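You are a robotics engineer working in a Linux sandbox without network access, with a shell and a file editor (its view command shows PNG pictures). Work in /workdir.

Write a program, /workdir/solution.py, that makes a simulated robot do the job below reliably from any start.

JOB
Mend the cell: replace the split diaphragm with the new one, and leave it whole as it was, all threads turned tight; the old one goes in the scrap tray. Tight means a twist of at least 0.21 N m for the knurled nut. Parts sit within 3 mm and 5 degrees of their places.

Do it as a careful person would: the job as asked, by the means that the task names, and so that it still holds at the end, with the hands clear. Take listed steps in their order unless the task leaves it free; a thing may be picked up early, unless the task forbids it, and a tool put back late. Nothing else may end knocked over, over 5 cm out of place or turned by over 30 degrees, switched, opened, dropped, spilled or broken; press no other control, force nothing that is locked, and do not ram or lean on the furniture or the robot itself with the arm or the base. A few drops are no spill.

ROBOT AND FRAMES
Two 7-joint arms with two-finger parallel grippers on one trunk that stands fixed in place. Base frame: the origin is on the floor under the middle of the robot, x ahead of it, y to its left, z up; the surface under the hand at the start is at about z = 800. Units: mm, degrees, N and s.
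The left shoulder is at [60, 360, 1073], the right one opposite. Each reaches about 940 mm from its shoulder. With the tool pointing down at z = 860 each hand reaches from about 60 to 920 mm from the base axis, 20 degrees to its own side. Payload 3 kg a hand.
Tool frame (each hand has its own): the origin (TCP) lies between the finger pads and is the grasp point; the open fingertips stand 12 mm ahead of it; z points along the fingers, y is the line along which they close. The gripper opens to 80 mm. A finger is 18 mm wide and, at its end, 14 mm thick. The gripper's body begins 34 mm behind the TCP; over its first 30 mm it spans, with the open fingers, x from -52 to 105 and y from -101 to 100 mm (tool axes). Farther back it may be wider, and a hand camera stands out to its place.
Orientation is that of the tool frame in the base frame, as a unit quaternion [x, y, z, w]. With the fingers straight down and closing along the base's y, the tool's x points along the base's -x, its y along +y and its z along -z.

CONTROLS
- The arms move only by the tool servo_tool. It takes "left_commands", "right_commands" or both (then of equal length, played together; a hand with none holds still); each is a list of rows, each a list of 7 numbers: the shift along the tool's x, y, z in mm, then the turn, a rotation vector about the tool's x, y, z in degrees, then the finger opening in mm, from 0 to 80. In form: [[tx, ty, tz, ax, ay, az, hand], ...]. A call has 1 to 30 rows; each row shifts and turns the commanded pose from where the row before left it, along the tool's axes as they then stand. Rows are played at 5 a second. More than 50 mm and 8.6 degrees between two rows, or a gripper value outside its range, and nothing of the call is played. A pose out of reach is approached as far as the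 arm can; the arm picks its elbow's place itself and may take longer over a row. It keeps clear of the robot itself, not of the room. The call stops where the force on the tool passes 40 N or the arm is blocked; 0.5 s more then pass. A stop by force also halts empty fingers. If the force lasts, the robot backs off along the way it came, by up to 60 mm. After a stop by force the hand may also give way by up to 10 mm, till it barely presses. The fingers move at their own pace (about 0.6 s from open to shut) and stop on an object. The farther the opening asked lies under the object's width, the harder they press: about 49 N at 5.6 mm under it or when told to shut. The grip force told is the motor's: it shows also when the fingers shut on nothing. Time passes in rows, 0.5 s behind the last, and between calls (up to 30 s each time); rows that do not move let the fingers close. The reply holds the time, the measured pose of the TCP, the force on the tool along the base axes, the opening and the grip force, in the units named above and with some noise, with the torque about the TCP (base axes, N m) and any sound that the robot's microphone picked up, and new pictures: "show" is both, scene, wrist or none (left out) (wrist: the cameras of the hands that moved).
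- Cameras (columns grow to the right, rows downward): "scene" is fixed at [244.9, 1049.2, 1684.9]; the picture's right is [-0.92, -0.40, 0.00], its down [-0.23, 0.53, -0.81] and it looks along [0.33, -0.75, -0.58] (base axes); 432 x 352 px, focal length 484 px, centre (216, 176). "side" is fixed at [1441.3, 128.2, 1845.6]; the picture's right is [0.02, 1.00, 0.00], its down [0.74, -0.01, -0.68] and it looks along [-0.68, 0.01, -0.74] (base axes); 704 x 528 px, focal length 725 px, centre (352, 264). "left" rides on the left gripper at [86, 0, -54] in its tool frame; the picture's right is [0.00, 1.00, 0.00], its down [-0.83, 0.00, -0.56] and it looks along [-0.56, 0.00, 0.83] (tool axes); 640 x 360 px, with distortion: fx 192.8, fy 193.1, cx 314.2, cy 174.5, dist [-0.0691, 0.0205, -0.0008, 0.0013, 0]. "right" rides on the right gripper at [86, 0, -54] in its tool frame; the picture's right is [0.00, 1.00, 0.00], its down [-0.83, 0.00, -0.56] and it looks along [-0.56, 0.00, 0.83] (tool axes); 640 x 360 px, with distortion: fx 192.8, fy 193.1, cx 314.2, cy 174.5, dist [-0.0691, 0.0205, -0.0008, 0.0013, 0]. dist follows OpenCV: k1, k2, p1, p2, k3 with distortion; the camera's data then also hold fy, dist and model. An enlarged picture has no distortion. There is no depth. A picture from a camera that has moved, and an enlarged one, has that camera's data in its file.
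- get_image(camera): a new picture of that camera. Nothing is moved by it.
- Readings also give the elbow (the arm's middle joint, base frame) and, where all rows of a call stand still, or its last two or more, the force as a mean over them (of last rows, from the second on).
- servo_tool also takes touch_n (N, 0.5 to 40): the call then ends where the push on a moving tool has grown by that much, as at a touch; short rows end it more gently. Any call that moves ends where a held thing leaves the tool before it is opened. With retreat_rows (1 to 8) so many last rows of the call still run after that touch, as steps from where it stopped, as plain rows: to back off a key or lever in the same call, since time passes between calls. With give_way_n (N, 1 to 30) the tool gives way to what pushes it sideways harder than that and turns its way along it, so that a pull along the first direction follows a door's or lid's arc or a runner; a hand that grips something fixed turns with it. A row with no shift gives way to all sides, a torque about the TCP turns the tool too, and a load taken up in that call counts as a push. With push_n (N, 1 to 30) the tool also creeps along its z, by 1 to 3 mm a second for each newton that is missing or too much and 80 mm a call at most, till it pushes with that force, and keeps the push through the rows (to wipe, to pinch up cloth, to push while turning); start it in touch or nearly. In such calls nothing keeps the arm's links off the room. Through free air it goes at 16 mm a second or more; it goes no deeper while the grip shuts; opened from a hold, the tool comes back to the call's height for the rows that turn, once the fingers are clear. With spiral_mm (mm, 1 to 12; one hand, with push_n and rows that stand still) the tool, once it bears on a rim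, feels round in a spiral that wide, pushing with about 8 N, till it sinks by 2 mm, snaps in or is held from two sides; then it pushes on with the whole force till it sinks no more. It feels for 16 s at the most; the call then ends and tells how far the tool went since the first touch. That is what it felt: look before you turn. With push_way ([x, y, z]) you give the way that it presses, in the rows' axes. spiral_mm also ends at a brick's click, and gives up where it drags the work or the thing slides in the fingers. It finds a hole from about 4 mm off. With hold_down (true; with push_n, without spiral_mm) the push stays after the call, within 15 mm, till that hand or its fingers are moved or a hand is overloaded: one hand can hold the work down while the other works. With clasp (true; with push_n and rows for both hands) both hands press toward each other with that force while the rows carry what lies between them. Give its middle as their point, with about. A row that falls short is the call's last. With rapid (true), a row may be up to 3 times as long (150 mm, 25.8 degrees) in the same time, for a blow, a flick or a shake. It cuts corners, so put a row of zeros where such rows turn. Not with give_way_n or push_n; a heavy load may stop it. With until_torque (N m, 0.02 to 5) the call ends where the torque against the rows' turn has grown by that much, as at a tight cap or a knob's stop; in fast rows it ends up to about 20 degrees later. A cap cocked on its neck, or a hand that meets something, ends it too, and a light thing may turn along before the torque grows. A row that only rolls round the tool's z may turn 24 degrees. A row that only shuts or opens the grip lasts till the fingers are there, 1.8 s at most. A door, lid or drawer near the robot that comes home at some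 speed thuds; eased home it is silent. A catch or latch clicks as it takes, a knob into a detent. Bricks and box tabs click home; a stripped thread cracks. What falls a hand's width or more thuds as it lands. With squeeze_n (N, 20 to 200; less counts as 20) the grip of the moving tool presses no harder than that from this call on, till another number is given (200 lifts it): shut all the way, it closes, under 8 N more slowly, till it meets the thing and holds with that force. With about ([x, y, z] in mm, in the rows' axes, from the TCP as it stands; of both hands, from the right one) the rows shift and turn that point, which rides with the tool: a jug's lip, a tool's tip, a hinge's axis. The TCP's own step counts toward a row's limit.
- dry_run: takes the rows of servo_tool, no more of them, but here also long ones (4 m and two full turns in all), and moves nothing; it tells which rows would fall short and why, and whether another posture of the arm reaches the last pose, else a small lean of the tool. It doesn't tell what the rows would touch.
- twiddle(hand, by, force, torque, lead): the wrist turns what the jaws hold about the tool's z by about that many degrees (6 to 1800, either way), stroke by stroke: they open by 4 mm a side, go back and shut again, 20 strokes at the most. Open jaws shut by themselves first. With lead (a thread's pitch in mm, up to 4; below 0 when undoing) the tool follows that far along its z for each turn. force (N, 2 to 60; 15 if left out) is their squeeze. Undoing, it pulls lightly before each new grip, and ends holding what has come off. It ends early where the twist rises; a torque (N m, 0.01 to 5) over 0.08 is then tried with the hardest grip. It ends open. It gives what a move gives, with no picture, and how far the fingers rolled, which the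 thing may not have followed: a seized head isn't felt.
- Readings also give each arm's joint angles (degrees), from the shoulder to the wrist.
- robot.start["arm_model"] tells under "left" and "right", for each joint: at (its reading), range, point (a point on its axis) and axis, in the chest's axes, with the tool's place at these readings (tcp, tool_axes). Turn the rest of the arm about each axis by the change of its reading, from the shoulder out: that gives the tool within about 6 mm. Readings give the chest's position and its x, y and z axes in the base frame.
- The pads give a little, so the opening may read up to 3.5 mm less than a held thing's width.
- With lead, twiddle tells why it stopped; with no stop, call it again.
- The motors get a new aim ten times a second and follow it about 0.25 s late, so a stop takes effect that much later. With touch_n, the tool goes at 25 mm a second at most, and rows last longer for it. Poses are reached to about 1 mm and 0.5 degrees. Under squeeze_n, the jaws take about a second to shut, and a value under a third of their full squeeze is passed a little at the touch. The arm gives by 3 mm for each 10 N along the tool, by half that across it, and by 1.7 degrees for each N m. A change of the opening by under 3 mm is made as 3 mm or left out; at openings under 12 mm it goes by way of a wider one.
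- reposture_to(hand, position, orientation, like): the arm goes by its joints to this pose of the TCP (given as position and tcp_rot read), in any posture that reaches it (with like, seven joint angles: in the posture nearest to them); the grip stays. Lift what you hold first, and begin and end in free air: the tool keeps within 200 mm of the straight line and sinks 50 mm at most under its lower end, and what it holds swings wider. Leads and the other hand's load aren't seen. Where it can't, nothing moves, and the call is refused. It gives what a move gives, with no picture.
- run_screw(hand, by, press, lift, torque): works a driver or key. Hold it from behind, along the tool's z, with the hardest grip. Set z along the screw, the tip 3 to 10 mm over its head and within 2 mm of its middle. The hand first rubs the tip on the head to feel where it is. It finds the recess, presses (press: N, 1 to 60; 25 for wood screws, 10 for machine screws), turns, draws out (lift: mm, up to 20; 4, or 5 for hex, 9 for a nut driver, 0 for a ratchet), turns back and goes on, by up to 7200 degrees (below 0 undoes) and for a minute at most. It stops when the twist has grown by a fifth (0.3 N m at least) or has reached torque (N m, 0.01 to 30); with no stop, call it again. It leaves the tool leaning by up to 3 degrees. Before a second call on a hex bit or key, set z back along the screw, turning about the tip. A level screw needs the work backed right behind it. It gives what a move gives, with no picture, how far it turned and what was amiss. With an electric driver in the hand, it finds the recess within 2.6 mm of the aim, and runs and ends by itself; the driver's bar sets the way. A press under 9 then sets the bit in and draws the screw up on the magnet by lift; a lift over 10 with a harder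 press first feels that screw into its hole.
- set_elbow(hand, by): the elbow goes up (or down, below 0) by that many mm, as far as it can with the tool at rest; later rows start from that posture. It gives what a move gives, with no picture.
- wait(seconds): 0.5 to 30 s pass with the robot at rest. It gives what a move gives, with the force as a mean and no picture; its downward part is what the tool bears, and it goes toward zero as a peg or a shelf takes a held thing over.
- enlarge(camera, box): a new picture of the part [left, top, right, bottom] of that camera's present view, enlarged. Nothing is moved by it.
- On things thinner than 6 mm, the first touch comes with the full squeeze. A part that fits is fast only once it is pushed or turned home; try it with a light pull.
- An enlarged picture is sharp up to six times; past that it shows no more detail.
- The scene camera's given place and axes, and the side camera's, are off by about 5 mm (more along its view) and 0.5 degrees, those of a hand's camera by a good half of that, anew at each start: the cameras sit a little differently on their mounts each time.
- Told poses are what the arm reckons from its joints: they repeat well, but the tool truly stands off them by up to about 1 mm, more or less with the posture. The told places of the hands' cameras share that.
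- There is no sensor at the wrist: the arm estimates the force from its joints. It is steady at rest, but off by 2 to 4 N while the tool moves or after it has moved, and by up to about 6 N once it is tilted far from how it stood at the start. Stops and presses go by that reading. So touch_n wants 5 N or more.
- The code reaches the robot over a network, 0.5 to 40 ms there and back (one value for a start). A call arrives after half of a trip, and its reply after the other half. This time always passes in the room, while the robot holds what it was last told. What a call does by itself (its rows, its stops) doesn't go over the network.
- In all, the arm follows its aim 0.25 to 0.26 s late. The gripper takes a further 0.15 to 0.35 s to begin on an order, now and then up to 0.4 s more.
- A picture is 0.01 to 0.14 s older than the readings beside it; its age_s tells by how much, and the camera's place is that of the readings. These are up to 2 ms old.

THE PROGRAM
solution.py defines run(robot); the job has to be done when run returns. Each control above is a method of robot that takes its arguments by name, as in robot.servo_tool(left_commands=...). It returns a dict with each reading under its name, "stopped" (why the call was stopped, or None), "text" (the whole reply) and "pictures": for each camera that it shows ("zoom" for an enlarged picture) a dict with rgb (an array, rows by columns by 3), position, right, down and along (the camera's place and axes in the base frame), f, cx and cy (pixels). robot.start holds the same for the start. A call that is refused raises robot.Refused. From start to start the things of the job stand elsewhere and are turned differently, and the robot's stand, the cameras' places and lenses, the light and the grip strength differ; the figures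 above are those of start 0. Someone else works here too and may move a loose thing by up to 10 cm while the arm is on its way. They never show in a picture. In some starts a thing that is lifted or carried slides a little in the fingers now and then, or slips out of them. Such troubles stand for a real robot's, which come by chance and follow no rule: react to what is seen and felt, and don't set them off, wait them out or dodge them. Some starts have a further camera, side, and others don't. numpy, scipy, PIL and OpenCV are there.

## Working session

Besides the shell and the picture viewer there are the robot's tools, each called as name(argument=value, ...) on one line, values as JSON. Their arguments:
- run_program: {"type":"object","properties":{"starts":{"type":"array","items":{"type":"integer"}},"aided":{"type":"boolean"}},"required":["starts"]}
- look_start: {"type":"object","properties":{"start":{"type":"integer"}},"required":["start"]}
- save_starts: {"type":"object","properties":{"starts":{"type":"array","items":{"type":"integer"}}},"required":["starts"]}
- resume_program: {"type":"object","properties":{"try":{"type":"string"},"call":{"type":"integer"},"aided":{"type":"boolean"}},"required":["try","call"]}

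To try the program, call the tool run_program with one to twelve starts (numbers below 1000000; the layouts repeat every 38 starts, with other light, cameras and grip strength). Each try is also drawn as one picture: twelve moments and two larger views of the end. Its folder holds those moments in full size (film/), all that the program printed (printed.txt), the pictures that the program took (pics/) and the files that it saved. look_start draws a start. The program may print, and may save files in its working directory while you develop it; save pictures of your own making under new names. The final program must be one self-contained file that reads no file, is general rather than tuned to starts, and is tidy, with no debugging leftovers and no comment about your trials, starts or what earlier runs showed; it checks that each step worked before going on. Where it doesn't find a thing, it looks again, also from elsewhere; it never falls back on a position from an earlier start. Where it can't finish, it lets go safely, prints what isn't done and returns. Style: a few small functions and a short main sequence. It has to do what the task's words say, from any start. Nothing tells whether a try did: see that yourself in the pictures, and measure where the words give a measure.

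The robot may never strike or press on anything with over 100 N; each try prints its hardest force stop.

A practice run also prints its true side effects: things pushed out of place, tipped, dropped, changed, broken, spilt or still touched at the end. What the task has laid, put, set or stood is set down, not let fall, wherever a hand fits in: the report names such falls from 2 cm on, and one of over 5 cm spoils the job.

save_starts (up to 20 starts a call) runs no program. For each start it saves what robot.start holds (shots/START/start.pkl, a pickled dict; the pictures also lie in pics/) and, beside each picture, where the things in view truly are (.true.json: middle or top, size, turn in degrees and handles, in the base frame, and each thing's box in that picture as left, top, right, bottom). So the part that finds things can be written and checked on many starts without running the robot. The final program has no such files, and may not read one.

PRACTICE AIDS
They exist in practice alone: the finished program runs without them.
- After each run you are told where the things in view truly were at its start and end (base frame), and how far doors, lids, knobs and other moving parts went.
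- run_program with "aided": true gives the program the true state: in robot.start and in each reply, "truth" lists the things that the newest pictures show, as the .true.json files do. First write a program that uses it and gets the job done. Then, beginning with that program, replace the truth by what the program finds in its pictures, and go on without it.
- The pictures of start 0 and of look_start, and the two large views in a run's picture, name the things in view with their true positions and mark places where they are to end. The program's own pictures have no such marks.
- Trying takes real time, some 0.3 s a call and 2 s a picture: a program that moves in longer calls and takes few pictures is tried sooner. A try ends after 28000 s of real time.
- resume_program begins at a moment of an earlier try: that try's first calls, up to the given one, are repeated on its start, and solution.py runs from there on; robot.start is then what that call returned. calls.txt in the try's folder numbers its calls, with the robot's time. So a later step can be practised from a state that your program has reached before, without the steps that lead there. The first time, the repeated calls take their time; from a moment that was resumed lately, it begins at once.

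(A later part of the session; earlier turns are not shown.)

```bash
cd /workdir && ls && cat mk.sh rs.sh && cat src/a_base.py
```

```text
__pycache__
e1.py
e2.py
e3.py
e4.py
e5.py
e6.py
e7.py
e8.py
exp_soft.py
exp_t1.py
g1.py
g2.py
g3.py
lg.sh
lib.py
mk.sh
mock.py
mont.py
mount10.npy
off.py
pics
rs.sh
runs
sb.sh
shots
sl.sh
solution.py
src
start0
summ.py
summ2.py
tv.py
tv2.py
tv3.py
v1.py
vis.py
vw.py
#!/bin/bash
# ./mk.sh        -> final file;  ./mk.sh dbg [extra.py] -> with logging
cd /workdir
cat src/a_base.py src/b_vision.py src/c_arm.py src/d_job.py > solution.py
[ "$1" = dbg ] && cat src/z_dbg.py $2 >> solution.py
python3 -m py_compile solution.py && wc -l solution.py
#!/bin/bash
# ./rs.sh RUN CALL [extra.py]: a debug build that goes on from a saved state
cd /workdir
python3 -c "
import base64,zlib,sys
print('import base64 as _b, zlib as _z\n_RESUME = _pk.loads(_z.decompress(_b.b64decode(%r)))' % base64.b64encode(zlib.compress(open('runs/$1/state_$2.pkl','rb').read())))" > /tmp/resume.py
./mk.sh dbg "/tmp/resume.py $3"
"""Mends the bursting cell: opens it, scraps the split diaphragm, fits the new one and screws it up tight.

Units are mm, degrees and N. A pose is (x, y, z, roll, pitch, yaw) of a frame whose z points up: a part's frame
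lies in the middle of its top, a hand's frame at the TCP, with the hand's camera on its -x side.
"""
from dataclasses import dataclass
from functools import cached_property, partial

import cv2
import numpy as np
from scipy.optimize import least_squares
from scipy.spatial.transform import Rotation

TABLE, PLATE, BODY, BOSS, STUD_TIP = 800, 808, 845, 855, 877.5
DIAPHRAGM_SEAT, FLANGE_SEAT, NUT_SEAT, NUT_LOOSE = 858, 879, 886, 894
TRAY_FLOOR, TRAY_RIM, TRAY_SIZE = 803, 830, (110, 130)
LEAFLET_WIDTH, LEAFLET_HEIGHT, LEAFLET_DEPTH = 420, 265, 147
STUD_CIRCLE, PITCH, THREAD = 54, 1.25, 2200
OVERHEAD, HOVER, FINGERTIP = 1100, 35, 12
TIGHT, TIGHT_ENOUGH = 0.3, 0.5   # N m, with a margin for the noise of the readings
SLIGHT_LEANS = (0, 6, -6, 12, -12)
LEANS = SLIGHT_LEANS + (20, -20, -30, -40)
DOWN = Rotation.from_euler('y', 180, degrees=True)

# Colours as bounds on log(red / green), log(green / blue) and log(brightness), each taken against the table's grey.
ORANGE = (0.15, 0.18, -1.5), (0.8, 1.2, 1.0)
RED = (0.3, -0.25, -1.8), (3.0, 0.22, 1.0)
BRASS = (-0.08, 0.08, -1.8), (0.4, 2.0, 1.5)
BROWN = (0.14, 0.08, -2.0), (0.6, 0.7, 1.0)
BLACK = (-0.2, -0.25, -3.0), (0.12, 0.2, -0.25)
STEEL = (-0.15, -0.2, -2.0), (0.15, 0.15, 1.5)


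class Setback(Exception):
    """A step went wrong in a way that another try may mend."""


@dataclass(eq=False)
class Part:
    name: str
    arcs: tuple          # round edges in view: radius, depth under the top, middle (0 faces the camera) and span
    width: float         # between the fingers
    height: float
    radius: float        # of the room that it takes up
    colour: tuple
    ears: bool = False   # it has three ears with holes for the studs
    soft: bool = False   # it turns oval between the fingers
    pose: np.ndarray = None
    lost: bool = False

    @property
    def rims(self):
        return [radius for radius, depth, _, _ in self.arcs if depth == 0]


def make_nut():
    return Part('nut', ((4.25, 0, 0, 360), (13.6, 0, 0, 360), (13.8, 12, 0, 140)), 27.5, 20, 14, BRASS)


def make_flange():
    return Part('flange', ((17.3, 0, 0, 360), (23.5, 0, 0, 360)), 48, 21, 68, STEEL, ears=True)


def make_diaphragm(name, colour, soft):
    return Part(name, ((26.2, 0, 180, 180), (27, 11, 0, 160)), 54, 11, 27, colour, soft=soft)


# Geometry

def attitude(pose):
    return Rotation.from_euler('xyz', pose[..., 3:], degrees=True)


def placed(points, pose):
    """Points given in the frame of a pose, in the base frame."""
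    return points @ attitude(pose).as_matrix().T + pose[:3]


def relative(pose, frame):
    """A pose as it stands in the frame of another."""
    back = attitude(frame).inv()
    return np.r_[back.apply(pose[:3] - frame[:3]), (back * attitude(pose)).as_euler('xyz', degrees=True)]


def level_pose(point, height, yaw=0):
    return np.array([point[0], point[1], height, 0, 0, yaw], float)


def raised(pose, by):
    return pose + [0, 0, by, 0, 0, 0]


def wrap(angle, period=360):
    return (angle + period / 2) % period - period / 2


def heading(angle):
    angle = np.radians(angle)
    return np.stack([np.cos(angle), np.sin(angle), np.zeros_like(angle)], -1)


def apart(first, second):
    return np.linalg.norm(first[..., :2] - second[..., :2], axis=-1)


def three_around(pose):
    return pose[:3] + STUD_CIRCLE * heading(pose[5] + np.array([0, 120, 240]))


def ring(radius, centre=(0, 0, 0), middle=0, span=360):
    """Points of a level arc, each paired with a close neighbour that gives the arc's direction there."""
    count = int(np.sqrt(radius) * span / 25)
    angles = middle + span * ((np.arange(count) + 0.5) / count - 0.5)
    return np.asarray(centre) + radius * heading(angles[:, None] + [0, 0.1])


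def outline(part, facing=0):
    """The round edges of a part, in its frame, that a camera lying in the direction `facing` sees."""
    edges = [ring(radius, (0, 0, -depth), facing + middle, span) for radius, depth, middle, span in part.arcs]
    if part.ears:
        for angle in (0, 120, 240):
            ear = STUD_CIRCLE * heading(angle) - [0, 0, 13]
            edges += [ring(4.7, ear), ring(13.6, ear, angle, 200)]
    return np.vstack(edges)


def sheet(corner, along, across, step):
    """A grid of points over a parallelogram."""
    first, second = (np.linspace(0, np.array(side), int(np.linalg.norm(side) / step) + 2) for side in (along, across))
    return (corner + first[:, None] + second).reshape(-1, 3)


def border(length, width):
    """Points along the edge of a level rectangle about the origin."""
    corners = np.array([[1, 1, 0], [-1, 1, 0], [-1, -1, 0], [1, -1, 0], [1, 1, 0]]) * [length / 2, width / 2, 0]
    return np.linspace(corners[:-1], corners[1:], 24).reshape(-1, 3)


def nominal_grip(lean, depth=9):
    """Pose of the hand in a part's frame when the fingertips reach `depth` down its sides."""
    sine, cosine = np.sin(np.radians(lean)), np.cos(np.radians(lean))
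    return np.array([-FINGERTIP * sine, 0, FINGERTIP * cosine + 9 * abs(sine) - depth, 0, -lean, 0])


def hand_poses(top, grip, yaws):
    """Poses of a hand that has this grip on a level part at `top`, with the part turned to each of the yaws."""
    yaws = np.asarray(yaws, float)
    poses = np.tile(grip, (len(yaws), 1))
    poses[:, :3] = top[:3] + grip[0] * heading(yaws) + grip[1] * heading(yaws + 90) + [0, 0, grip[2]]
    poses[:, 5] += yaws
    return poses


def clearance(poses, points, gap, load=None):
    """For each pose, the distance (40 at most) from the points to the hand, opened by `gap`, and to its load."""
    boxes = [[(-9, gap / 2, -FINGERTIP), (9, gap / 2 + 14, 6)],
             [(-10, gap / 2, 6), (10, gap / 2 + 21, 17)],
             [(-11, gap / 2, 17), (11, gap / 2 + 26, 34)],
             [(-32, 0, 34), (32, 104, 100)],
             [(30, 0, 50), (52, 20, 90)],
             [(-117, 0, 43), (-30, 24, 100)],
             [(-60, 0, 100), (60, 60, 320)]]
    if load:
        boxes.append([(-load.radius, 0, -load.height - 6), (load.radius, load.radius, 0)])
    low, high = np.array(boxes, float).transpose(1, 0, 2)[:, :, None]
    result = []
    for pose, axes in zip(poses, attitude(poses).as_matrix()):
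        local = (points - pose[:3]) @ axes
        local = local[np.abs(local[:, :2]).max(1) < 160]
        local[:, 1] = np.abs(local[:, 1])
        result.append(np.linalg.norm(np.maximum(np.maximum(low - local, local - high), 0), axis=2).min(initial=40))
    return np.array(result)
```

```bash
cd /workdir && cat src/b_vision.py
```

```text
# Vision

class View:
    """A picture of a hand's camera. `mount` corrects the told camera pose: three turns and three shifts."""

    def __init__(self, picture, mount, grey=None):
        self.picture, self.mount, self.grey = picture, mount, grey
        self.axes = np.array([picture['right'], picture['down'], picture['along']], float)
        self.eye = picture['position'] + mount[3:] @ self.axes

    @cached_property
    def rgb(self):
        return np.asarray(self.picture['rgb'], np.float32)

    @cached_property
    def smooth(self):
        return cv2.GaussianBlur(self.rgb, (0, 0), 1)

    def project(self, points, mount=None):
        lens, mount = self.picture, self.mount if mount is None else mount
        local = (points - lens['position']) @ self.axes.T - mount[3:]
        local = local @ Rotation.from_rotvec(mount[:3], degrees=True).as_matrix()
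        x, y = np.moveaxis(np.clip(local[..., :2] / np.maximum(local[..., 2:], 1e-3), -3, 3), -1, 0)
        if 'dist' in lens:
            k1, k2, p1, p2, k3 = lens['dist']
            r2 = x * x + y * y
            k = 1 + r2 * (k1 + r2 * (k2 + r2 * k3))
            x, y = x * k + 2 * p1 * x * y + p2 * (r2 + 2 * x * x), y * k + p1 * (r2 + 2 * y * y) + 2 * p2 * x * y
        return np.stack([lens['f'] * x + lens['cx'], lens.get('fy', lens['f']) * y + lens['cy']], -1) - 0.5

    def sample(self, points):
        """The colours seen at a grid of points; NaN outside the picture."""
        return pixels_at(self.rgb, self.project(points))

    def shows(self, colour, points):
        level = np.log(self.sample(points) + 8) - np.log(self.grey + 8)
        tint = np.stack([level[..., 0] - level[..., 1], level[..., 1] - level[..., 2], level.mean(-1)], -1)
        return ((tint > colour[0]) & (tint < colour[1])).all(-1).astype(np.float32)

    def nearest_edges(self, edges, reach, mount):
        """For each point of an outline: the edge in the picture within `reach` mm, its normal and a weight."""
        pixels, neighbours = np.moveaxis(self.project(edges, mount), 1, 0)
        normals = (neighbours - pixels)[:, ::-1] * [1, -1]
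        normals /= np.linalg.norm(normals, axis=1, keepdims=True) + 1e-12
        span = max(2, reach * self.picture['f'] / np.linalg.norm(edges[:, 0] - self.eye, axis=1).mean())
        steps = np.arange(-int(2 * span) - 2, int(2 * span) + 3) / 2
        across = pixels_at(self.smooth, pixels[:, None] + steps[:, None] * normals[:, None], cv2.INTER_CUBIC)
        slope = np.linalg.norm(across[:, 2:] - across[:, :-2], axis=2) / (20 + across.mean((1, 2)))[:, None]
        slope = np.nan_to_num(slope)
        before, here, after = slope[:, :-2], slope[:, 1:-1], slope[:, 2:]
        merit = (here >= before) * (here > after) * here * np.exp(-(steps[2:-2] / span) ** 2)
        best = np.arange(len(edges)), merit.argmax(1)
        offsets = (steps[2:-2] + 0.25 * (before - after) / np.minimum(before - 2 * here + after, -1e-9))[best]
        found = merit[best] > 0.02
        return pixels + np.where(found, offsets, 0)[:, None] * normals, normals, found * np.minimum(1, here[best] / 0.15)


def pixels_at(image, places, interpolation=cv2.INTER_LINEAR):
    return cv2.remap(image, places.astype(np.float32), None, interpolation, borderValue=(np.nan,) * 3)


def grid(centre, half, step):
    """A level square of points; its rows run along x and its columns along y."""
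    offsets = step * np.arange(-int(half / step), int(half / step) + 1)
    return centre[:3] + np.stack(np.meshgrid(offsets, offsets, [0.0], indexing='ij'), -1)[:, :, 0]


def rim_score(view, points, radii):
    """How well round edges of these radii fit about each point of a grid, from -1 to 1."""
    step = np.linalg.norm(points[1, 0] - points[0, 0])
    along_x, along_y = np.gradient(cv2.GaussianBlur(np.log(view.sample(points) + 20), (0, 0), 1), axis=(0, 1))
    field = np.nan_to_num(((along_x + 1j * along_y) ** 2).sum(2))
    field /= np.abs(field) + 0.002
    offsets = grid(np.zeros(3), max(radii) / step + 4, 1) @ [1, 1j, 0]
    bands = [np.exp(-(np.abs(offsets) - radius / step) ** 2) for radius in radii]
    kernel = np.mean([band / band.sum() for band in bands], 0) * np.exp(2j * np.angle(offsets))
    return cv2.filter2D(field.real, -1, kernel.real) + cv2.filter2D(field.imag, -1, kernel.imag)


def band_mean(mask, points, inner, outer):
    """The mean of a mask between two radii about each point of a grid."""
    step = points[1, 0, 0] - points[0, 0, 0]
    distance = np.linalg.norm(grid(np.zeros(3), outer, step), axis=2)
    band = ((distance >= inner) & (distance <= outer)).astype(np.float32)
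    return cv2.filter2D(mask, -1, band / band.sum())


def peaks(points, score, count, spacing):
    """The points of a grid with the highest scores, at least `spacing` from each other."""
    score, found = score.copy(), []
    for _ in range(count):
        found.append(points[np.unravel_index(score.argmax(), score.shape)])
        score[apart(points, found[-1]) < spacing] = -np.inf
    return found


def best_triangle(points, score, yaws):
    """The pose at which three peaks of the score stand around it as the studs do, and their mean score."""
    step = points[1, 0, 0] - points[0, 0, 0]
    score = cv2.dilate(score, np.ones((2 * int(2.5 / step) + 1,) * 2))
    totals = []
    for yaw in yaws:
        shifts = np.round(three_around(level_pose((0, 0), 0, yaw))[:, :2] / step).astype(int)
        totals.append(np.mean([np.roll(score, -shift, (0, 1)) for shift in shifts], 0))
    turn, row, column = np.unravel_index(np.argmax(totals), np.shape(totals))
    return level_pose(points[row, column], points[0, 0, 2], yaws[turn]), totals[turn][row, column]


def fit(views, model, guess, leeway, reaches=(2.5, 1.5, 1, 0.6, 0.4, 0.4)):
    """Draws a model onto the edges in the views; gives its values and the share of its outline that was found.

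    model(values) gives the outline and the camera's mount; `leeway` is how far each value is likely to be off.
    """
    values, stiffness = np.array(guess, float), 1 / np.square(leeway)
    for reach in reaches:
        edges, mount = model(values)
        matches = [view.nearest_edges(edges, reach, mount) for view in views]
        targets, normals, strength = (np.concatenate(column) for column in zip(*matches))

        def misses(trial):
            edges, mount = model(trial)
            return ((np.concatenate([view.project(edges[:, 0], mount) for view in views]) - targets) * normals).sum(1)

        miss, change = misses(values), np.zeros(len(values))
        slopes = np.stack([(misses(values + 0.01 * unit) - miss) / 0.01 for unit in np.eye(len(values))], 1)
        for scale in np.maximum(0.5, 2 * reach * 0.8 ** np.arange(12)):
            weighted = slopes.T * strength / (1 + ((miss + slopes @ change) / scale) ** 2) ** 2
            change = np.linalg.solve(weighted @ slopes + np.diag(stiffness),
                                     -weighted @ miss - (values - guess) * stiffness)
        values += change
    return values, np.mean((np.abs(miss + slopes @ change) < 1) & (strength > 0))


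def ear_yaw(view, top, near):
    """The flange's yaw, by its three holes: of the three that look alike, the one closest to `near`."""
    points = grid(top - [0, 0, 13], 75, 0.5)
    score = cv2.dilate(rim_score(view, points, (4.7, 13.6)), np.ones((5, 5)))
    yaws = near + np.arange(-60, 60)
    holes = np.round(STUD_CIRCLE * heading(yaws[:, None] + [0, 120, 240]) / 0.5).astype(int) + len(points) // 2
    return yaws[score[holes[..., 0], holes[..., 1]].sum(1).argmax()]


def sight(view, part, near, half, heights=(0,), tilt=1, oval=1):
    """The pose of a part that lies within `half` of `near`, or None if the view doesn't show it there."""
    results = []
    for height in heights:
        points = grid(np.zeros(3), half + part.rims[-1] + 3, 0.4) * [1, oval, 1]
        points = placed(points, level_pose(near, near[2] + height, near[5] * (oval < 1)))
        score = np.where(apart(points, near) < half, rim_score(view, points, part.rims), -1)
        for top in peaks(points, score, 3, 3):
            yaw = ear_yaw(view, top, near[5]) if part.ears else near[5]
            edges = outline(part, np.degrees(np.arctan2(*(view.eye - top)[1::-1])) - yaw) * [1, oval, 1]
            results.append(fit([view], lambda pose: (placed(edges, pose), view.mount),
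                               level_pose(top, top[2], yaw), (3, 3, 2, tilt, tilt, 3 if part.ears else 0.01)))
    pose, share = max(results, key=lambda result: result[1])
    return pose if share > 0.55 else None


def likely_places(view, part, centre, allowed):
    """The three places on the table that look most like the part in a wide view."""
    points = grid(level_pose(centre, TABLE + part.height), 450, 1.5)
    colour = band_mean(view.shows(part.colour, points), points, 0, part.rims[-1])
    score = np.maximum(rim_score(view, points, part.rims), 0) * (0.2 + colour) * allowed(points)
    return [level_pose(top, top[2]) for top in peaks(points, score, 3, 40)]


def sight_nuts(view, near):
    """The pose of the cell by its three nuts, their tops and how well they show."""
    points = grid(level_pose(near, NUT_SEAT), 110, 0.5)
    score = rim_score(view, points, make_nut().rims)
    cell, merit = best_triangle(points, score, near[5] + np.arange(-60, 60, 3))
    tops = [peaks(points, np.where(apart(points, top) < 8, score, -1), 1, 1)[0] for top in three_around(cell)]
    return cell, np.array(tops), merit


def sight_cell(view, centre):
    """The rough pose of the cell: of the orange patches as large as its plate, the one that shows three nuts."""
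    points = grid(level_pose(centre, PLATE), 450, 3)
    orange = view.shows(ORANGE, points)
    score = band_mean(orange, points, 60, 95) - band_mean(orange, points, 125, 150)
    cell, _, merit = max((sight_nuts(view, level_pose(point, NUT_SEAT)) for point in peaks(points, score, 5, 100)),
                         key=lambda result: result[2])
    return cell if merit > 0.45 else None


def calibrate(views, cell, cell_leeway):
    """The camera's mount and the cell's pose that together explain the nuts in all views."""
    guess, leeway = np.r_[np.zeros(6), cell[[0, 1, 5]]], np.r_[[0.5] * 3, [4] * 3, [cell_leeway] * 3]
    seen = np.array([view.project(sight_nuts(view, cell)[1]) for view in views])
    rims = np.vstack([ring(radius) for radius in make_nut().rims])

    def tops(values):
        return three_around(level_pose(values[6:], NUT_SEAT, values[8]))

    def misses(values):
        pixels = np.array([view.project(tops(values), values[:6]) for view in views])
        return np.r_[(pixels - seen).ravel(), (values - guess) / leeway]

    rough = least_squares(misses, guess, loss='soft_l1').x
    values, share = fit(views, lambda values: (np.vstack([rims + top for top in tops(values)]), values[:6]),
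                        rough, leeway, (1, 0.6, 0.4, 0.4))
    if share < 0.5:
        raise Setback('the nuts do not show clearly')
    return values[:6], level_pose(values[6:], NUT_SEAT, values[8])


def sight_tray(view, centre):
    """The pose of the scrap tray's rim: the red patch of its size that shows at both its rim's and its foot's height."""
    points = grid(level_pose(centre, TRAY_RIM), 550, 2)
    red = view.shows(RED, points) * view.shows(RED, points - [0, 0, TRAY_RIM - TABLE - 2])
    red = cv2.morphologyEx(red.astype(np.uint8), cv2.MORPH_CLOSE, np.ones((5, 5)))
    for contour in cv2.findContours(red, cv2.RETR_EXTERNAL, cv2.CHAIN_APPROX_NONE)[0]:
        middle, sides, yaw = cv2.minAreaRect(points[contour[:, 0, 1], contour[:, 0, 0], :2].astype(np.float32))
        if np.abs(np.sort(sides) - TRAY_SIZE).max() < 14:
            return level_pose(middle, TRAY_RIM, yaw + 90 * (sides[0] > sides[1]))
    return None


def sight_leaflet(view, cell):
    """The pose of the middle of the leaflet's lower edge, which shows as a long dark line behind the cell."""
    back, sideways = np.arange(80, 320, 2.0), np.arange(-450, 451, 3.0)
    results = []
    for yaw in np.arange(-35, 36):
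        points = level_pose(cell, TABLE + 1)[:3] + back[:, None, None] * heading(yaw) + sideways[:, None] * heading(yaw + 90)
        light = np.log(view.sample(points).mean(2) + 8)
        line = np.clip(np.nan_to_num(np.minimum(light[:-8], light[8:]) - light[4:-4]), 0, 0.3)
        score = cv2.blur(line, (LEAFLET_WIDTH // 3, 1), borderType=cv2.BORDER_CONSTANT)
        results.append((score.max(), level_pose(peaks(points[4:-4], score, 1, 1)[0], TABLE, yaw)))
    return max(results, key=lambda result: result[0])[1]
```

```bash
cd /workdir && cat src/c_arm.py
```

```text
# The arms

class Arm:
    """One arm with its gripper and camera. `aim` is the pose that it was last told to take."""

    def __init__(self, robot, side):
        start, picture = robot.start, robot.start['pictures'][side]
        self.robot, self.side, self.reading = robot, side, start
        self.shoulder = start['chest position'] + np.dot(start['arm_model'][side]['point'][0], start['chest axes'])
        self.home = level_pose(self.shoulder * [1, 1.4, 1] + [320, 0, 0], OVERHEAD + 30)
        self.level = 0.0   # how much higher the arm reads the cell than the heights above have it
        self.aim, self.gap = self.pose(), 80.0
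        self.load = self.grip = None
        self.mount, self.grey = np.zeros(6), np.median(picture['rgb'][:150, 160:480], (0, 1))
        axes = attitude(self.aim).as_matrix()
        self.camera = View({**picture, 'position': (picture['position'] - self.aim[:3]) @ axes,
                            **{name: picture[name] @ axes for name in ('right', 'down', 'along')}}, self.mount)

    def read(self, name):
        return self.reading[f'{self.side}_{name}']

    def twist(self):
        return self.read('ft_torque')[2]

    def pose(self):
        position = np.array(self.read('position')) - [0, 0, self.level]
        roll, pitch, yaw = (Rotation.from_quat(self.read('tcp_rot')) * DOWN.inv()).as_euler('xyz', degrees=True)
        unwound = self.bearing(position) + self.read('joint angles')[6]
        return np.r_[position, roll, pitch, unwound + wrap(yaw - unwound)]

    def bearing(self, point):
        return np.degrees(np.arctan2(point[1] - self.shoulder[1], point[0] - self.shoulder[0]))

    def yaws(self, point):
        """The yaws that the wrist allows over a point."""
        return self.bearing(point) + np.arange(-186, 91, 6)

    def overreach(self, poses):
        """How far each pose lies beyond the arm's reach."""
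        x, y, z = np.einsum('ni,nij->jn', self.shoulder - poses[:, :3], attitude(poses).as_matrix())
        return np.hypot(np.hypot(x, y) - 88, z - 207) - 711

    def within_reach(self, pose):
        """The pose, drawn in towards the shoulder as far as need be."""
        poses = pose - np.arange(0, 500, 2)[:, None] * np.r_[heading(self.bearing(pose)), 0, 0, 0]
        return poses[np.argmax(self.overreach(poses) < 0)]

    def play(self, rows, **options):
        self.reading = self.robot.servo_tool(**{f'{self.side}_commands': np.asarray(rows, float).tolist()}, **options)

    def follow(self, path, **options):
        """Goes through the poses of a path; False if the touch asked for in the options ended it early."""
        poses = np.vstack([self.aim, path])
        tool = attitude(poses) * DOWN
        rows = np.c_[tool[:-1].inv().apply(np.diff(poses[:, :3], axis=0)),
                     (tool[:-1].inv() * tool[1:]).as_rotvec(degrees=True), np.full(len(path), self.gap)]
        rapid = np.any((np.linalg.norm(rows[:, 3:6], axis=1) > 8.5) & (np.abs(rows[:, [0, 1, 3, 4]]).max(1) > 1e-6))
        self.aim = poses[-1]
        for first in range(0, len(rows), 30):
            self.play(rows[first:first + 30], rapid=bool(rapid), **options)
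            if self.reading['stopped']:
                line = np.linspace(poses[:-1], poses[1:], 50).reshape(-1, 6)
                self.aim = line[np.linalg.norm(line - self.pose(), axis=1).argmin()]
                break
        self.check_load()
        if self.reading['stopped'] and not options:
            raise Setback(f'the {self.side} arm was stopped on its way')
        if np.linalg.norm(self.pose()[:3] - self.aim[:3]) > 15 and not self.reading['stopped']:
            self.aim = self.pose()
            raise Setback(f'the {self.side} arm fell short')
        return not self.reading['stopped']

    def move(self, *corners, step=40, **options):
        """Goes in straight lines through the corners, with a short halt at each."""
        path = [self.aim]
        for corner in corners:
            change = np.abs(corner - path[-1])
            count = int(max(np.linalg.norm(change[:3]) / step, change[3:5].sum() / 5, change[5] / 18)) + 1
            path += [*np.linspace(path[-1], corner, count + 1)[1:], corner]
        return self.follow(path[1:], **options)

    def swing(self, top, grip, yaw, step=24, hop=0):
        """Turns about the upright through `top`, till the hand has this grip on a part that lies there at `yaw`."""
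        begin = self.aim[5] - grip[5]
        path = hand_poses(top, grip, np.linspace(begin, yaw, int(abs(yaw - begin) / step) + 2))
        path[:, 2] = np.linspace(self.aim[2], path[-1, 2], len(path))
        self.follow([*raised(path, hop), path[-1]] if hop else path[1:])

    def lower(self, pose, entry=0):
        """Comes down gently to `entry` over a pose, trimming its aim as it goes; False if it touched on the way."""
        for height in (entry + 12, entry + 4, entry):
            if not self.move(raised(pose, height), step=5, touch_n=8):
                return False
            if height > entry:
                self.aim[:3] = self.pose()[:3]
        return True

    def press(self, pose, force):
        """Goes down to a pose and beyond, till it pushes with `force`; gives how far over the pose it then is."""
        self.move(raised(pose, -4 - 0.3 * force), step=2, touch_n=force)
        return self.pose()[2] - pose[2]

    def untwist(self):
        """Lifts an elbow that has swung out, and unwinds a shoulder that has gone round towards its stop."""
        if abs(self.read('joint angles')[2]) > 30:
            self.reading = self.robot.set_elbow(hand=self.side, by=300)
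        self.aim = self.pose()
        if abs(self.read('joint angles')[2]) > 90:
            self.move(self.within_reach(level_pose(self.aim, self.home[2], self.aim[5])))
            self.reading = self.robot.reposture_to(hand=self.side, position=self.home[:3].tolist(), orientation=[0, 1, 0, 0],
                                                   like=self.robot.start[f'{self.side}_joint angles'])
            self.aim = self.pose()

    def set_fingers(self, gap, **options):
        self.gap = gap
        self.play([[0, 0, 0, 0, 0, 0, gap]], **options)

    def feels(self, part):
        return self.read('gripper_force') > 0.6 and (part.soft or abs(self.read('opening') - part.width) < 4)

    def take(self, part, squeeze=45):
        self.set_fingers(part.width - (2.5 if part.soft else 9), squeeze_n=squeeze)
        if not self.feels(part):
            part.lost = True
            self.set_fingers(part.width + 14)
            raise Setback(f'the fingers missed the {part.name}')
        self.load = part

    def release(self):
        part, self.load = self.load, None
        self.set_fingers(part.width + 9)

    def check_load(self):
        if self.load and not self.feels(self.load):
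            part, self.load = self.load, None
            part.pose, part.lost = level_pose(self.pose(), TABLE + part.height, part.pose[5]), True
            raise Setback(f'the {part.name} slipped out of the fingers')

    def look(self, near=None, radius=0):
        """The view of the hand's camera: all of it, or enlarged to what lies within `radius` of a pose."""
        if near is None:
            picture = self.robot.get_image(camera=self.side)['pictures'][self.side]
        else:
            hand = self.pose()
            points = np.vstack([ring(radius, near[:3] - [0, 0, depth])[:, 0] for depth in (-5, 25)])
            pixels = self.camera.project((points - hand[:3]) @ attitude(hand).as_matrix(), self.mount)
            size = np.array(self.camera.picture['rgb'].shape[1::-1])
            half = size / 2 * np.clip((np.ptp(pixels, axis=0) / size).max(), 1 / 6, 0.8)
            middle = np.clip((pixels.min(0) + pixels.max(0)) / 2, half, size - half)
            box = [int(edge) for edge in (*(middle - half), *(middle + half))]
            picture = self.robot.enlarge(camera=self.side, box=box)['pictures']['zoom']
        return View({**picture, 'position': picture['position'] - np.array([0, 0, self.level])}, self.mount, self.grey)
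```

```bash
cd /workdir && cat src/d_job.py
```

```text
# The job

class Bench:
    """What is known of the things on the table, and the ways to handle them."""

    def __init__(self, robot):
        self.arms = self.left, self.right = Arm(robot, 'left'), Arm(robot, 'right')
        self.nuts, self.flange = [make_nut() for _ in range(3)], make_flange()
        self.old, self.new = make_diaphragm('split diaphragm', BROWN, False), make_diaphragm('new diaphragm', BLACK, True)
        self.parts = [*self.nuts, self.flange, self.old, self.new]
        self.cell = self.tray = self.leaflet = None
        self.clutter = []

    # Finding things

    def lookouts(self, arm, centre):
        """Takes the hand high over a place and then over its surroundings, halting at each."""
        for offset in ((-100, 0), (-220, -80), (20, -120), (20, 160), (-140, -280), (-220, 240), (110, 0)):
            self.travel(arm, arm.within_reach(level_pose(centre[:2] + offset, OVERHEAD)))
            yield arm.look()

    def find_cell(self):
        """Finds the cell and, by its nuts, how the left camera sits and how high the cell stands."""
        arm, centre = self.left, np.array([700.0, 120.0])
        cell = first_found('cell', (sight_cell(view, centre) for view in self.lookouts(arm, centre)))
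        views = []
        for height, twist in ((OVERHEAD, 0), (960, 75), (960, -45), (960, -165)):
            self.travel(arm, arm.within_reach(level_pose(cell[:2] - (20, 0), height, arm.bearing(cell) + twist)))
            views.append(arm.look(cell, 80))
        arm.mount, cell = calibrate(views, cell, 9)
        nut = level_pose(min(three_around(cell), key=lambda top: top[0]), NUT_SEAT + FINGERTIP)
        arm.set_fingers(0)
        self.travel(arm, raised(nut, HOVER))
        level = arm.press(nut, 6) if arm.lower(nut, 8) else np.inf
        arm.move(raised(nut, HOVER))
        if abs(level) > 5:
            raise Setback('no nut is felt where one was seen')
        views = [View({**view.picture, 'position': view.picture['position'] - [0, 0, level]}, arm.mount) for view in views]
        arm.mount, self.cell = calibrate(views, cell, 9)
        self.left.level = self.right.level = self.left.level + level
        for nut, stud in zip(self.nuts, self.studs()):
            nut.pose = stud
        self.flange.pose, self.old.pose = self.seat(FLANGE_SEAT), self.seat(DIAPHRAGM_SEAT)

    def find_surroundings(self):
        """Finds the leaflet, the tray and the new diaphragm, and how the right camera sits."""
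        self.left.set_fingers(80)
        self.leaflet = sight_leaflet(next(self.lookouts(self.left, self.cell)), self.cell)
        self.find_tray(self.left, self.lookouts(self.left, self.cell))
        self.search(self.new)
        views = []
        for height in (1040, 960):
            self.travel(self.right, self.vantage(self.right, self.cell, height))
            views.append(self.right.look(self.cell, 80))
        self.right.mount, _ = calibrate(views, self.cell, 0.05)

    def find_tray(self, arm, views):
        self.tray = first_found('scrap tray', (sight_tray(view, self.cell) for view in views))

    def tray_views(self, arm):
        """Views of the tray: from close over where it was, then from all around."""
        self.travel(arm, self.vantage(arm, self.tray, 990))
        yield arm.look()
        yield from self.lookouts(arm, self.tray)

    def search(self, part):
        """Looks for a part all over the table."""
        others = [other.pose for other in self.parts if other is not part and other.pose is not None and not other.lost]

        def allowed(points):
            behind = (points - self.leaflet[:3]) @ heading(self.leaflet[5] + np.array([0, 90])).T
            free = ((behind[..., 0] < 0) | (np.abs(behind[..., 1]) > LEAFLET_WIDTH / 2)) & (points[..., 0] < 980)
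            return free & (apart(points, self.cell) > 70) & np.all([apart(points, pose) > 20 for pose in others], 0)

        def candidates():
            centre = self.cell if part.pose is None else part.pose
            if part.pose is not None:
                self.travel(arm, self.vantage(arm, centre, 1000))
                yield level_pose(centre, BODY, centre[5]), 40, np.arange(TABLE + part.height, 905, 5) - BODY
            for view in self.lookouts(arm, centre):
                for near in likely_places(view, part, centre, allowed):
                    yield level_pose(near, near[2], centre[5]), 15, (0, 8)

        def sighting(near, half, heights):
            view = arm.look(near, part.radius + half)
            pose = sight(view, part, near, half, heights, tilt=3)
            if pose is None or any(np.linalg.norm(pose[:3] - other[:3]) < 15 for other in others):
                return None
            return pose if view.shows(part.colour, placed(ring(0.4 * part.width), pose)).mean() > 0.3 else None

        arm = self.left
        arm.set_fingers(80)
        part.pose, part.lost = first_found(part.name, (sighting(*candidate) for candidate in candidates())), False

    def confirm(self, arm, part, heights=(0,)):
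        """Measures a part where it is thought to lie."""
        pose = sight(arm.look(part.pose, part.radius + 15), part, part.pose, 15, heights)
        if pose is None:
            part.lost = True
            raise Setback(f'the {part.name} is not where it was expected')
        part.pose = pose

    # Planning

    def seat(self, height):
        return level_pose(self.cell, height, self.cell[5])

    def studs(self):
        """The poses of the nuts when they are run down."""
        return [level_pose(top, NUT_SEAT) for top in three_around(self.cell)]

    def leaflet_points(self):
        face = sheet([0, -LEAFLET_WIDTH / 2, 0], [0, LEAFLET_WIDTH, 0], [LEAFLET_DEPTH, 0, LEAFLET_HEIGHT], 12)
        return placed(face, self.leaflet)

    def obstacles(self, but=None):
        """Points on all that the hand has to keep clear of."""
        points = [np.empty((0, 3)), *self.clutter]
        if self.cell is not None:
            studs = three_around(self.seat(0))
            rings = [ring(67, self.seat(BODY)[:3]), ring(23, self.seat(BOSS)[:3])]
            rings += [ring(radius, stud + [0, 0, top]) for stud in studs for radius, top in ((9, 858), (4, STUD_TIP))]
            fitting = sheet([-8, -102, 833], [16, 0, 0], [0, 35, 0], 8)
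            points += [np.vstack(rings)[:, 0], placed(fitting, self.seat(0)), placed(border(170, 178), self.seat(PLATE))]
        if self.leaflet is not None:
            points.append(self.leaflet_points())
        if self.tray is not None:
            points += [placed(border(*np.subtract(TRAY_SIZE, wall)), self.tray) for wall in (0, 8)]
        for part in self.parts:
            if part is not but and part.pose is not None and not part.lost and not self.holder(part):
                points.append(placed(np.vstack([outline(part), ring(part.width / 2)])[:, 0], part.pose))
        return np.vstack(points)

    def holder(self, part):
        return next((arm for arm in self.arms if arm.load is part), None)

    def rate(self, arm, part, top, grip, yaws=None):
        """The part's yaw at `top` that suits the hand best with this grip, and its cost: infinite if none will do."""
        allowed = arm.yaws(top) - grip[5]
        yaws = allowed if yaws is None else np.array([yaw for yaw in yaws if allowed[0] - 8 < yaw < allowed[-1] + 8])
        poses = hand_poses(top, grip, yaws)
        room, overreach = clearance(poses, self.obstacles(but=part), part.width + 11), arm.overreach(poses)
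        cost = np.abs(poses[:, 5] - arm.bearing(top)) / 30 + 60 / np.clip(room, 1, 20) + (overreach > -8)
        cost[(room < 3) | (overreach > 0)] = np.inf
        return yaws[cost.argmin()], cost.min()

    def suits(self, *arguments):
        return np.isfinite(self.rate(*arguments)[1])

    def choose_grip(self, part, tops, arms, leans):
        """The arm and the grip that best suit the part at all of the tops, or None."""
        choices = [(arm, nominal_grip(lean)) for arm in arms for lean in leans]
        costs = [abs(grip[4]) / 2 + sum(self.rate(arm, part, top, grip)[1] for top in tops) for arm, grip in choices]
        return choices[np.argmin(costs)] if np.isfinite(min(costs)) else None

    def vantage(self, arm, target, height):
        """The pose at this height, in reach and clear, that is closest to standing just short of a target."""
        yaw = arm.bearing(target)
        poses = level_pose(target, height, yaw) - np.arange(20, 500, 10)[:, None] * np.r_[heading(yaw), 0, 0, 0]
        return poses[np.argmax((arm.overreach(poses) < 0) & (clearance(poses, self.obstacles(), 80) > 25))]

    def free_spot(self, part, near):
        """The free place on the table that is closest to `near`."""
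        points = grid(level_pose(near, TABLE + part.height), 240, 10).reshape(-1, 3)
        taken = self.obstacles(but=part)
        room = np.array([apart(taken, point).min() for point in points]) - max(part.radius + 20, part.width / 2 + 42)
        cramped = 50 * np.maximum(-room, 0) + 3 * np.maximum(530 - apart(points, self.left.shoulder), 0)
        spot = points[(apart(points, np.asarray(near)) + cramped).argmin()]
        return level_pose(spot, spot[2])

    def stroke(self, stud):
        """The grip on a nut, and the first and last yaw of the longest turn that the left hand can give it."""
        for lean in (0, 5, 8, 12, 16):
            grip, yaws = nominal_grip(lean, 4.9), self.left.yaws(stud)
            poses = hand_poses(stud, grip, yaws)
            yaws = yaws[(self.left.overreach(poses) < -4) & (clearance(poses, self.leaflet_points(), 40) > 6)]
            longest = max(np.split(yaws, np.flatnonzero(np.diff(yaws) > 7) + 1), key=len)
            if len(longest) > 17:
                return grip, longest[0], longest[-1]
        raise Setback('there is no room to turn a nut')

    # Moving things

    def travel(self, arm, goal):
        """Sends the other arm home, and this one to a pose, as low as it safely can go."""
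        for mover, end in [(other, other.home) for other in self.arms if other is not arm] + [(arm, goal)]:
            if np.allclose(mover.aim, end):
                continue
            mover.untwist()
            path, obstacles = np.linspace(mover.aim, end, 25), self.obstacles()
            for height in (880, 930, 980, OVERHEAD):
                path[:, 2] = max(height, mover.aim[2], end[2])
                if clearance(path, obstacles, mover.gap, mover.load).min() > 12:
                    break
            mover.move(mover.within_reach(path[0]), mover.within_reach(path[-1]), end)

    def pick(self, part, arm, grip):
        yaw, _ = self.rate(arm, part, part.pose, grip)
        expected = part.pose
        self.travel(arm, raised(hand_poses(expected, grip, [yaw])[0], 60))
        arm.set_fingers(part.width + 14)
        self.confirm(arm, part)
        if apart(part.pose, expected) > 5:
            raise Setback(f'the {part.name} has moved')
        if not arm.lower(hand_poses(part.pose, grip, [yaw])[0]):
            raise Setback(f'something is in the way of the {part.name}')
        arm.take(part)
        arm.grip = relative(arm.pose(), level_pose(part.pose, part.pose[2], part.pose[5] if part.ears else yaw))
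        if not arm.move(raised(arm.aim, HOVER), step=5, touch_n=20):
            arm.release()
            raise Setback(f'the {part.name} does not come free')

    def fetch(self, part, top, arms, leans=SLIGHT_LEANS):
        """Gets a part into one of the arms, held so as to suit `top`; by way of the table if no grip suits both ends."""
        for _ in range(5):
            arm = self.holder(part)
            if part.lost:
                self.search(part)
            elif arm is None:
                choice = (self.choose_grip(part, [part.pose, top], arms, leans)
                          or self.choose_grip(part, [part.pose], self.arms, LEANS))
                if choice is None:
                    part.lost = True
                    raise Setback(f'no hand gets at the {part.name}')
                self.pick(part, *choice)
            elif arm in arms and abs(arm.grip[4]) < max(np.abs(leans)) + 6 and self.suits(arm, part, top, arm.grip):
                return arm
            else:
                self.set_down(arm, self.free_spot(part, (500, 0)))
        raise Setback(f'no grip on the {part.name} suits its place')

    def hover(self, arm, top, yaws=None):
        """Carries the arm's load over `top` and measures its grip anew; gives the load's yaw and whether it was seen."""
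        part = arm.load
        yaw, cost = self.rate(arm, part, top, arm.grip, yaws)
        if np.isinf(cost):
            raise Setback(f'the {part.name} cannot be brought to its place in this grip')
        self.travel(arm, raised(hand_poses(top, arm.grip, [yaw])[0], HOVER))
        near = level_pose(top, top[2] + HOVER, yaw)
        oval = (arm.read('opening') + 0.3) / part.width if part.soft else 1
        pose = sight(arm.look(near, part.radius + 6), part, near, 10, heights=(0, -3, -6), tilt=6, oval=oval)
        if pose is not None:
            arm.grip = relative(arm.pose(), pose)
        return yaw, pose is not None

    def let_go(self, arm, pose):
        """Opens the fingers, backs away and checks that the part stays."""
        part = arm.load
        arm.release()
        part.pose = pose
        arm.move(raised(arm.aim, 60), step=20)
        self.confirm(arm, part)

    def set_down(self, arm, top):
        """Sets the arm's load down on a flat place."""
        yaw, _ = self.hover(arm, top)
        pose = hand_poses(top, arm.grip, [yaw])[0]
        height = arm.press(pose, 6) if arm.move(raised(pose, 8), step=5, touch_n=6) else arm.pose()[2] - pose[2]
        if height > 10:
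            self.clutter.append(ring(arm.load.radius, top[:3])[:, 0])
            raise Setback(f'something lies where the {arm.load.name} was to go')
        self.let_go(arm, level_pose(top, top[2], yaw))

    def insert(self, arm, top, entry, yaws=None):
        """Lowers the arm's load onto a seat that it first meets `entry` over `top`; gives its yaw there."""
        part = arm.load
        yaw, seen = self.hover(arm, top, yaws)
        if not seen or not self.suits(arm, part, top, arm.grip, [yaw]):
            self.set_down(arm, self.parking(part))
            raise Setback(f'the {part.name} sat badly in the fingers')
        pose = hand_poses(top, arm.grip, [yaw])[0]
        if arm.lower(pose, entry + 2) and any(arm.press(pose, force) < 1.3 for force in (8, 25)):
            return yaw
        arm.move(raised(pose, HOVER), step=5, touch_n=32)
        raise Setback(f'the {part.name} does not go home')

    # The steps

    def parking(self, part):
        return self.free_spot(part, self.cell[:2] + (-90, 140))

    def lay_aside(self, part):
        spot = self.parking(part)
        self.set_down(self.fetch(part, spot, [self.left]), spot)

    def scrap(self):
        """Lays the split diaphragm in the scrap tray."""
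        def floor():
            return level_pose(self.tray, TRAY_FLOOR + self.old.height)

        arm = self.fetch(self.old, floor(), self.arms, SLIGHT_LEANS + (20, -20))
        self.find_tray(arm, self.tray_views(arm))
        self.set_down(arm, floor())
        self.find_tray(arm, self.tray_views(arm))
        if apart(self.old.pose, self.tray) > 35:
            raise Setback('the split diaphragm lies outside the tray')

    def fit(self, part, height, entry):
        """Puts the new diaphragm or the flange on the cell."""
        seat = self.seat(height)
        if part.lost:
            self.search(part)
        if self.holder(part) or not sits(part, seat):
            arm = self.fetch(part, seat, [self.left])
            yaw = self.insert(arm, seat, entry, seat[5] + np.arange(-360, 361, 360) if part.ears else None)
            self.let_go(arm, level_pose(seat, height, yaw))
        if not sits(part, seat):
            raise Setback(f'the {part.name} does not sit right')

    def go_to_nut(self, stud, grip, yaw):
        pose = hand_poses(stud, grip, [yaw])[0]
        self.travel(self.left, raised(pose, HOVER))
        self.left.set_fingers(37)
        if not self.left.lower(pose):
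            raise Setback('the fingers do not get around the nut')

    def unscrew(self, nut, stud):
        """Turns a nut till a light pull lifts it off its stud."""
        arm, (grip, first, last) = self.left, self.stroke(stud)
        if nut.lost:
            self.search(nut)
        if arm.load or apart(nut.pose, stud) > 3:
            return
        lead = (last - first) * PITCH / 360
        self.go_to_nut(stud, grip, first)
        for _ in range(int(1.5 * THREAD / (last - first))):
            arm.take(nut, 200)
            height = arm.pose()[2]
            arm.swing(raised(stud, lead + 2.5), grip, last)
            if arm.pose()[2] - height > lead + 1.4 and arm.move(raised(arm.aim, 20), step=5, touch_n=10):
                arm.grip = raised(grip, NUT_SEAT - NUT_LOOSE)
                return
            arm.release()
            arm.swing(stud, grip, first, hop=4)
        raise Setback('a nut does not come off')

    def start_nut(self, nut, stud):
        """Sets a nut on its stud and gives it a first turn."""
        arm, (grip, first, last) = self.left, self.stroke(stud)
        loose = level_pose(stud, NUT_LOOSE)
        self.fetch(nut, loose, [arm], [-grip[4]])
        self.insert(arm, loose, 3.5, [last - 3])
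        arm.swing(raised(loose, -(last - first) * PITCH / 360 - 1.5), arm.grip, first + 3, step=12)
        self.let_go(arm, loose)

    def screw_on(self, nut, stud):
        """Turns a nut down its stud, in a light grip, till it bears on the flange."""
        arm, (grip, first, last) = self.left, self.stroke(stud)
        if nut.lost:
            self.search(nut)
        if arm.load or apart(nut.pose, stud) > 2:
            self.start_nut(nut, stud)
        lead = (last - first) * PITCH / 360
        self.go_to_nut(raised(stud, lead + 1), grip, last)
        for turned in np.arange(last - first, 1.5 * THREAD, last - first):
            arm.take(nut, 25)
            arm.swing(stud, grip, first)
            twist = arm.twist()
            arm.release()
            if twist - arm.twist() > 0.13 or turned > THREAD - 200:
                nut.pose = stud
                self.confirm(arm, nut, (0, 3, 6))
                if nut.pose[2] < NUT_SEAT + 0.8:
                    return
            arm.swing(raised(stud, lead + (turned < 600)), grip, last, hop=4)
        raise Setback('a nut does not run down')

    def tighten(self, nut, stud):
        """Turns a nut in small steps, in a firm grip, and checks the twist that it withstood over three of them."""
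        arm, (grip, first, last) = self.left, self.stroke(stud)
        begin, twists = min(last, first + 190), [0, 0]
        self.go_to_nut(stud, grip, begin)
        arm.take(nut)
        for yaw in begin - np.arange(3, 100, 3):
            arm.swing(stud, grip, yaw)
            twists.append(arm.twist())
            if np.mean(twists[-3:]) > TIGHT_ENOUGH:
                break
        arm.release()
        _log('TWIST', np.array(twists), arm.twist(), np.convolve(twists, np.ones(3) / 3).max() - arm.twist())
        if np.convolve(twists, np.ones(3) / 3).max() - arm.twist() < TIGHT:
            raise Setback('a nut does not come tight')

    def withdraw(self):
        for arm in self.arms:
            self.travel(arm, arm.home)


def sits(part, seat):
    return np.linalg.norm(part.pose[:3] - seat[:3]) < 2.2 and np.hypot(*part.pose[3:5]) < 3


def first_found(name, sightings):
    pose = next((pose for pose in sightings if pose is not None), None)
    if pose is None:
        raise Setback(f'the {name} is nowhere to be seen')
    return pose


def persist(step, tries=5):
    for left in reversed(range(tries)):
        try:
            return step()
        except Setback as setback:
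            if not left:
                raise
            print(f'Trying again: {setback}.')


def plan(bench):
    """The steps of the job, each with its name."""
    yield 'find the cell', bench.find_cell
    yield 'find the tray and the new diaphragm', bench.find_surroundings
    fasteners = list(zip(bench.nuts, bench.studs()))
    for nut, stud in fasteners:
        yield 'undo a nut', partial(bench.unscrew, nut, stud)
        yield 'lay the nut aside', partial(bench.lay_aside, nut)
    yield 'lift the flange off', partial(bench.lay_aside, bench.flange)
    yield 'scrap the split diaphragm', bench.scrap
    yield 'fit the new diaphragm', partial(bench.fit, bench.new, DIAPHRAGM_SEAT, BOSS + 11 - DIAPHRAGM_SEAT)
    yield 'fit the flange', partial(bench.fit, bench.flange, FLANGE_SEAT, STUD_TIP + 21 - FLANGE_SEAT)
    for nut, stud in fasteners:
        yield 'screw a nut on', partial(bench.screw_on, nut, stud)
    for nut, stud in fasteners:
        yield 'tighten a nut', partial(bench.tighten, nut, stud)


def run(robot):
    bench = Bench(robot)
    for name, step in plan(bench):
        try:
            persist(step)
        except (Setback, robot.Refused) as trouble:
            print(f'Not done: {name}, and all steps after it ({trouble}).')
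            break
    else:
        print('The cell is mended.')
    bench.withdraw()
```

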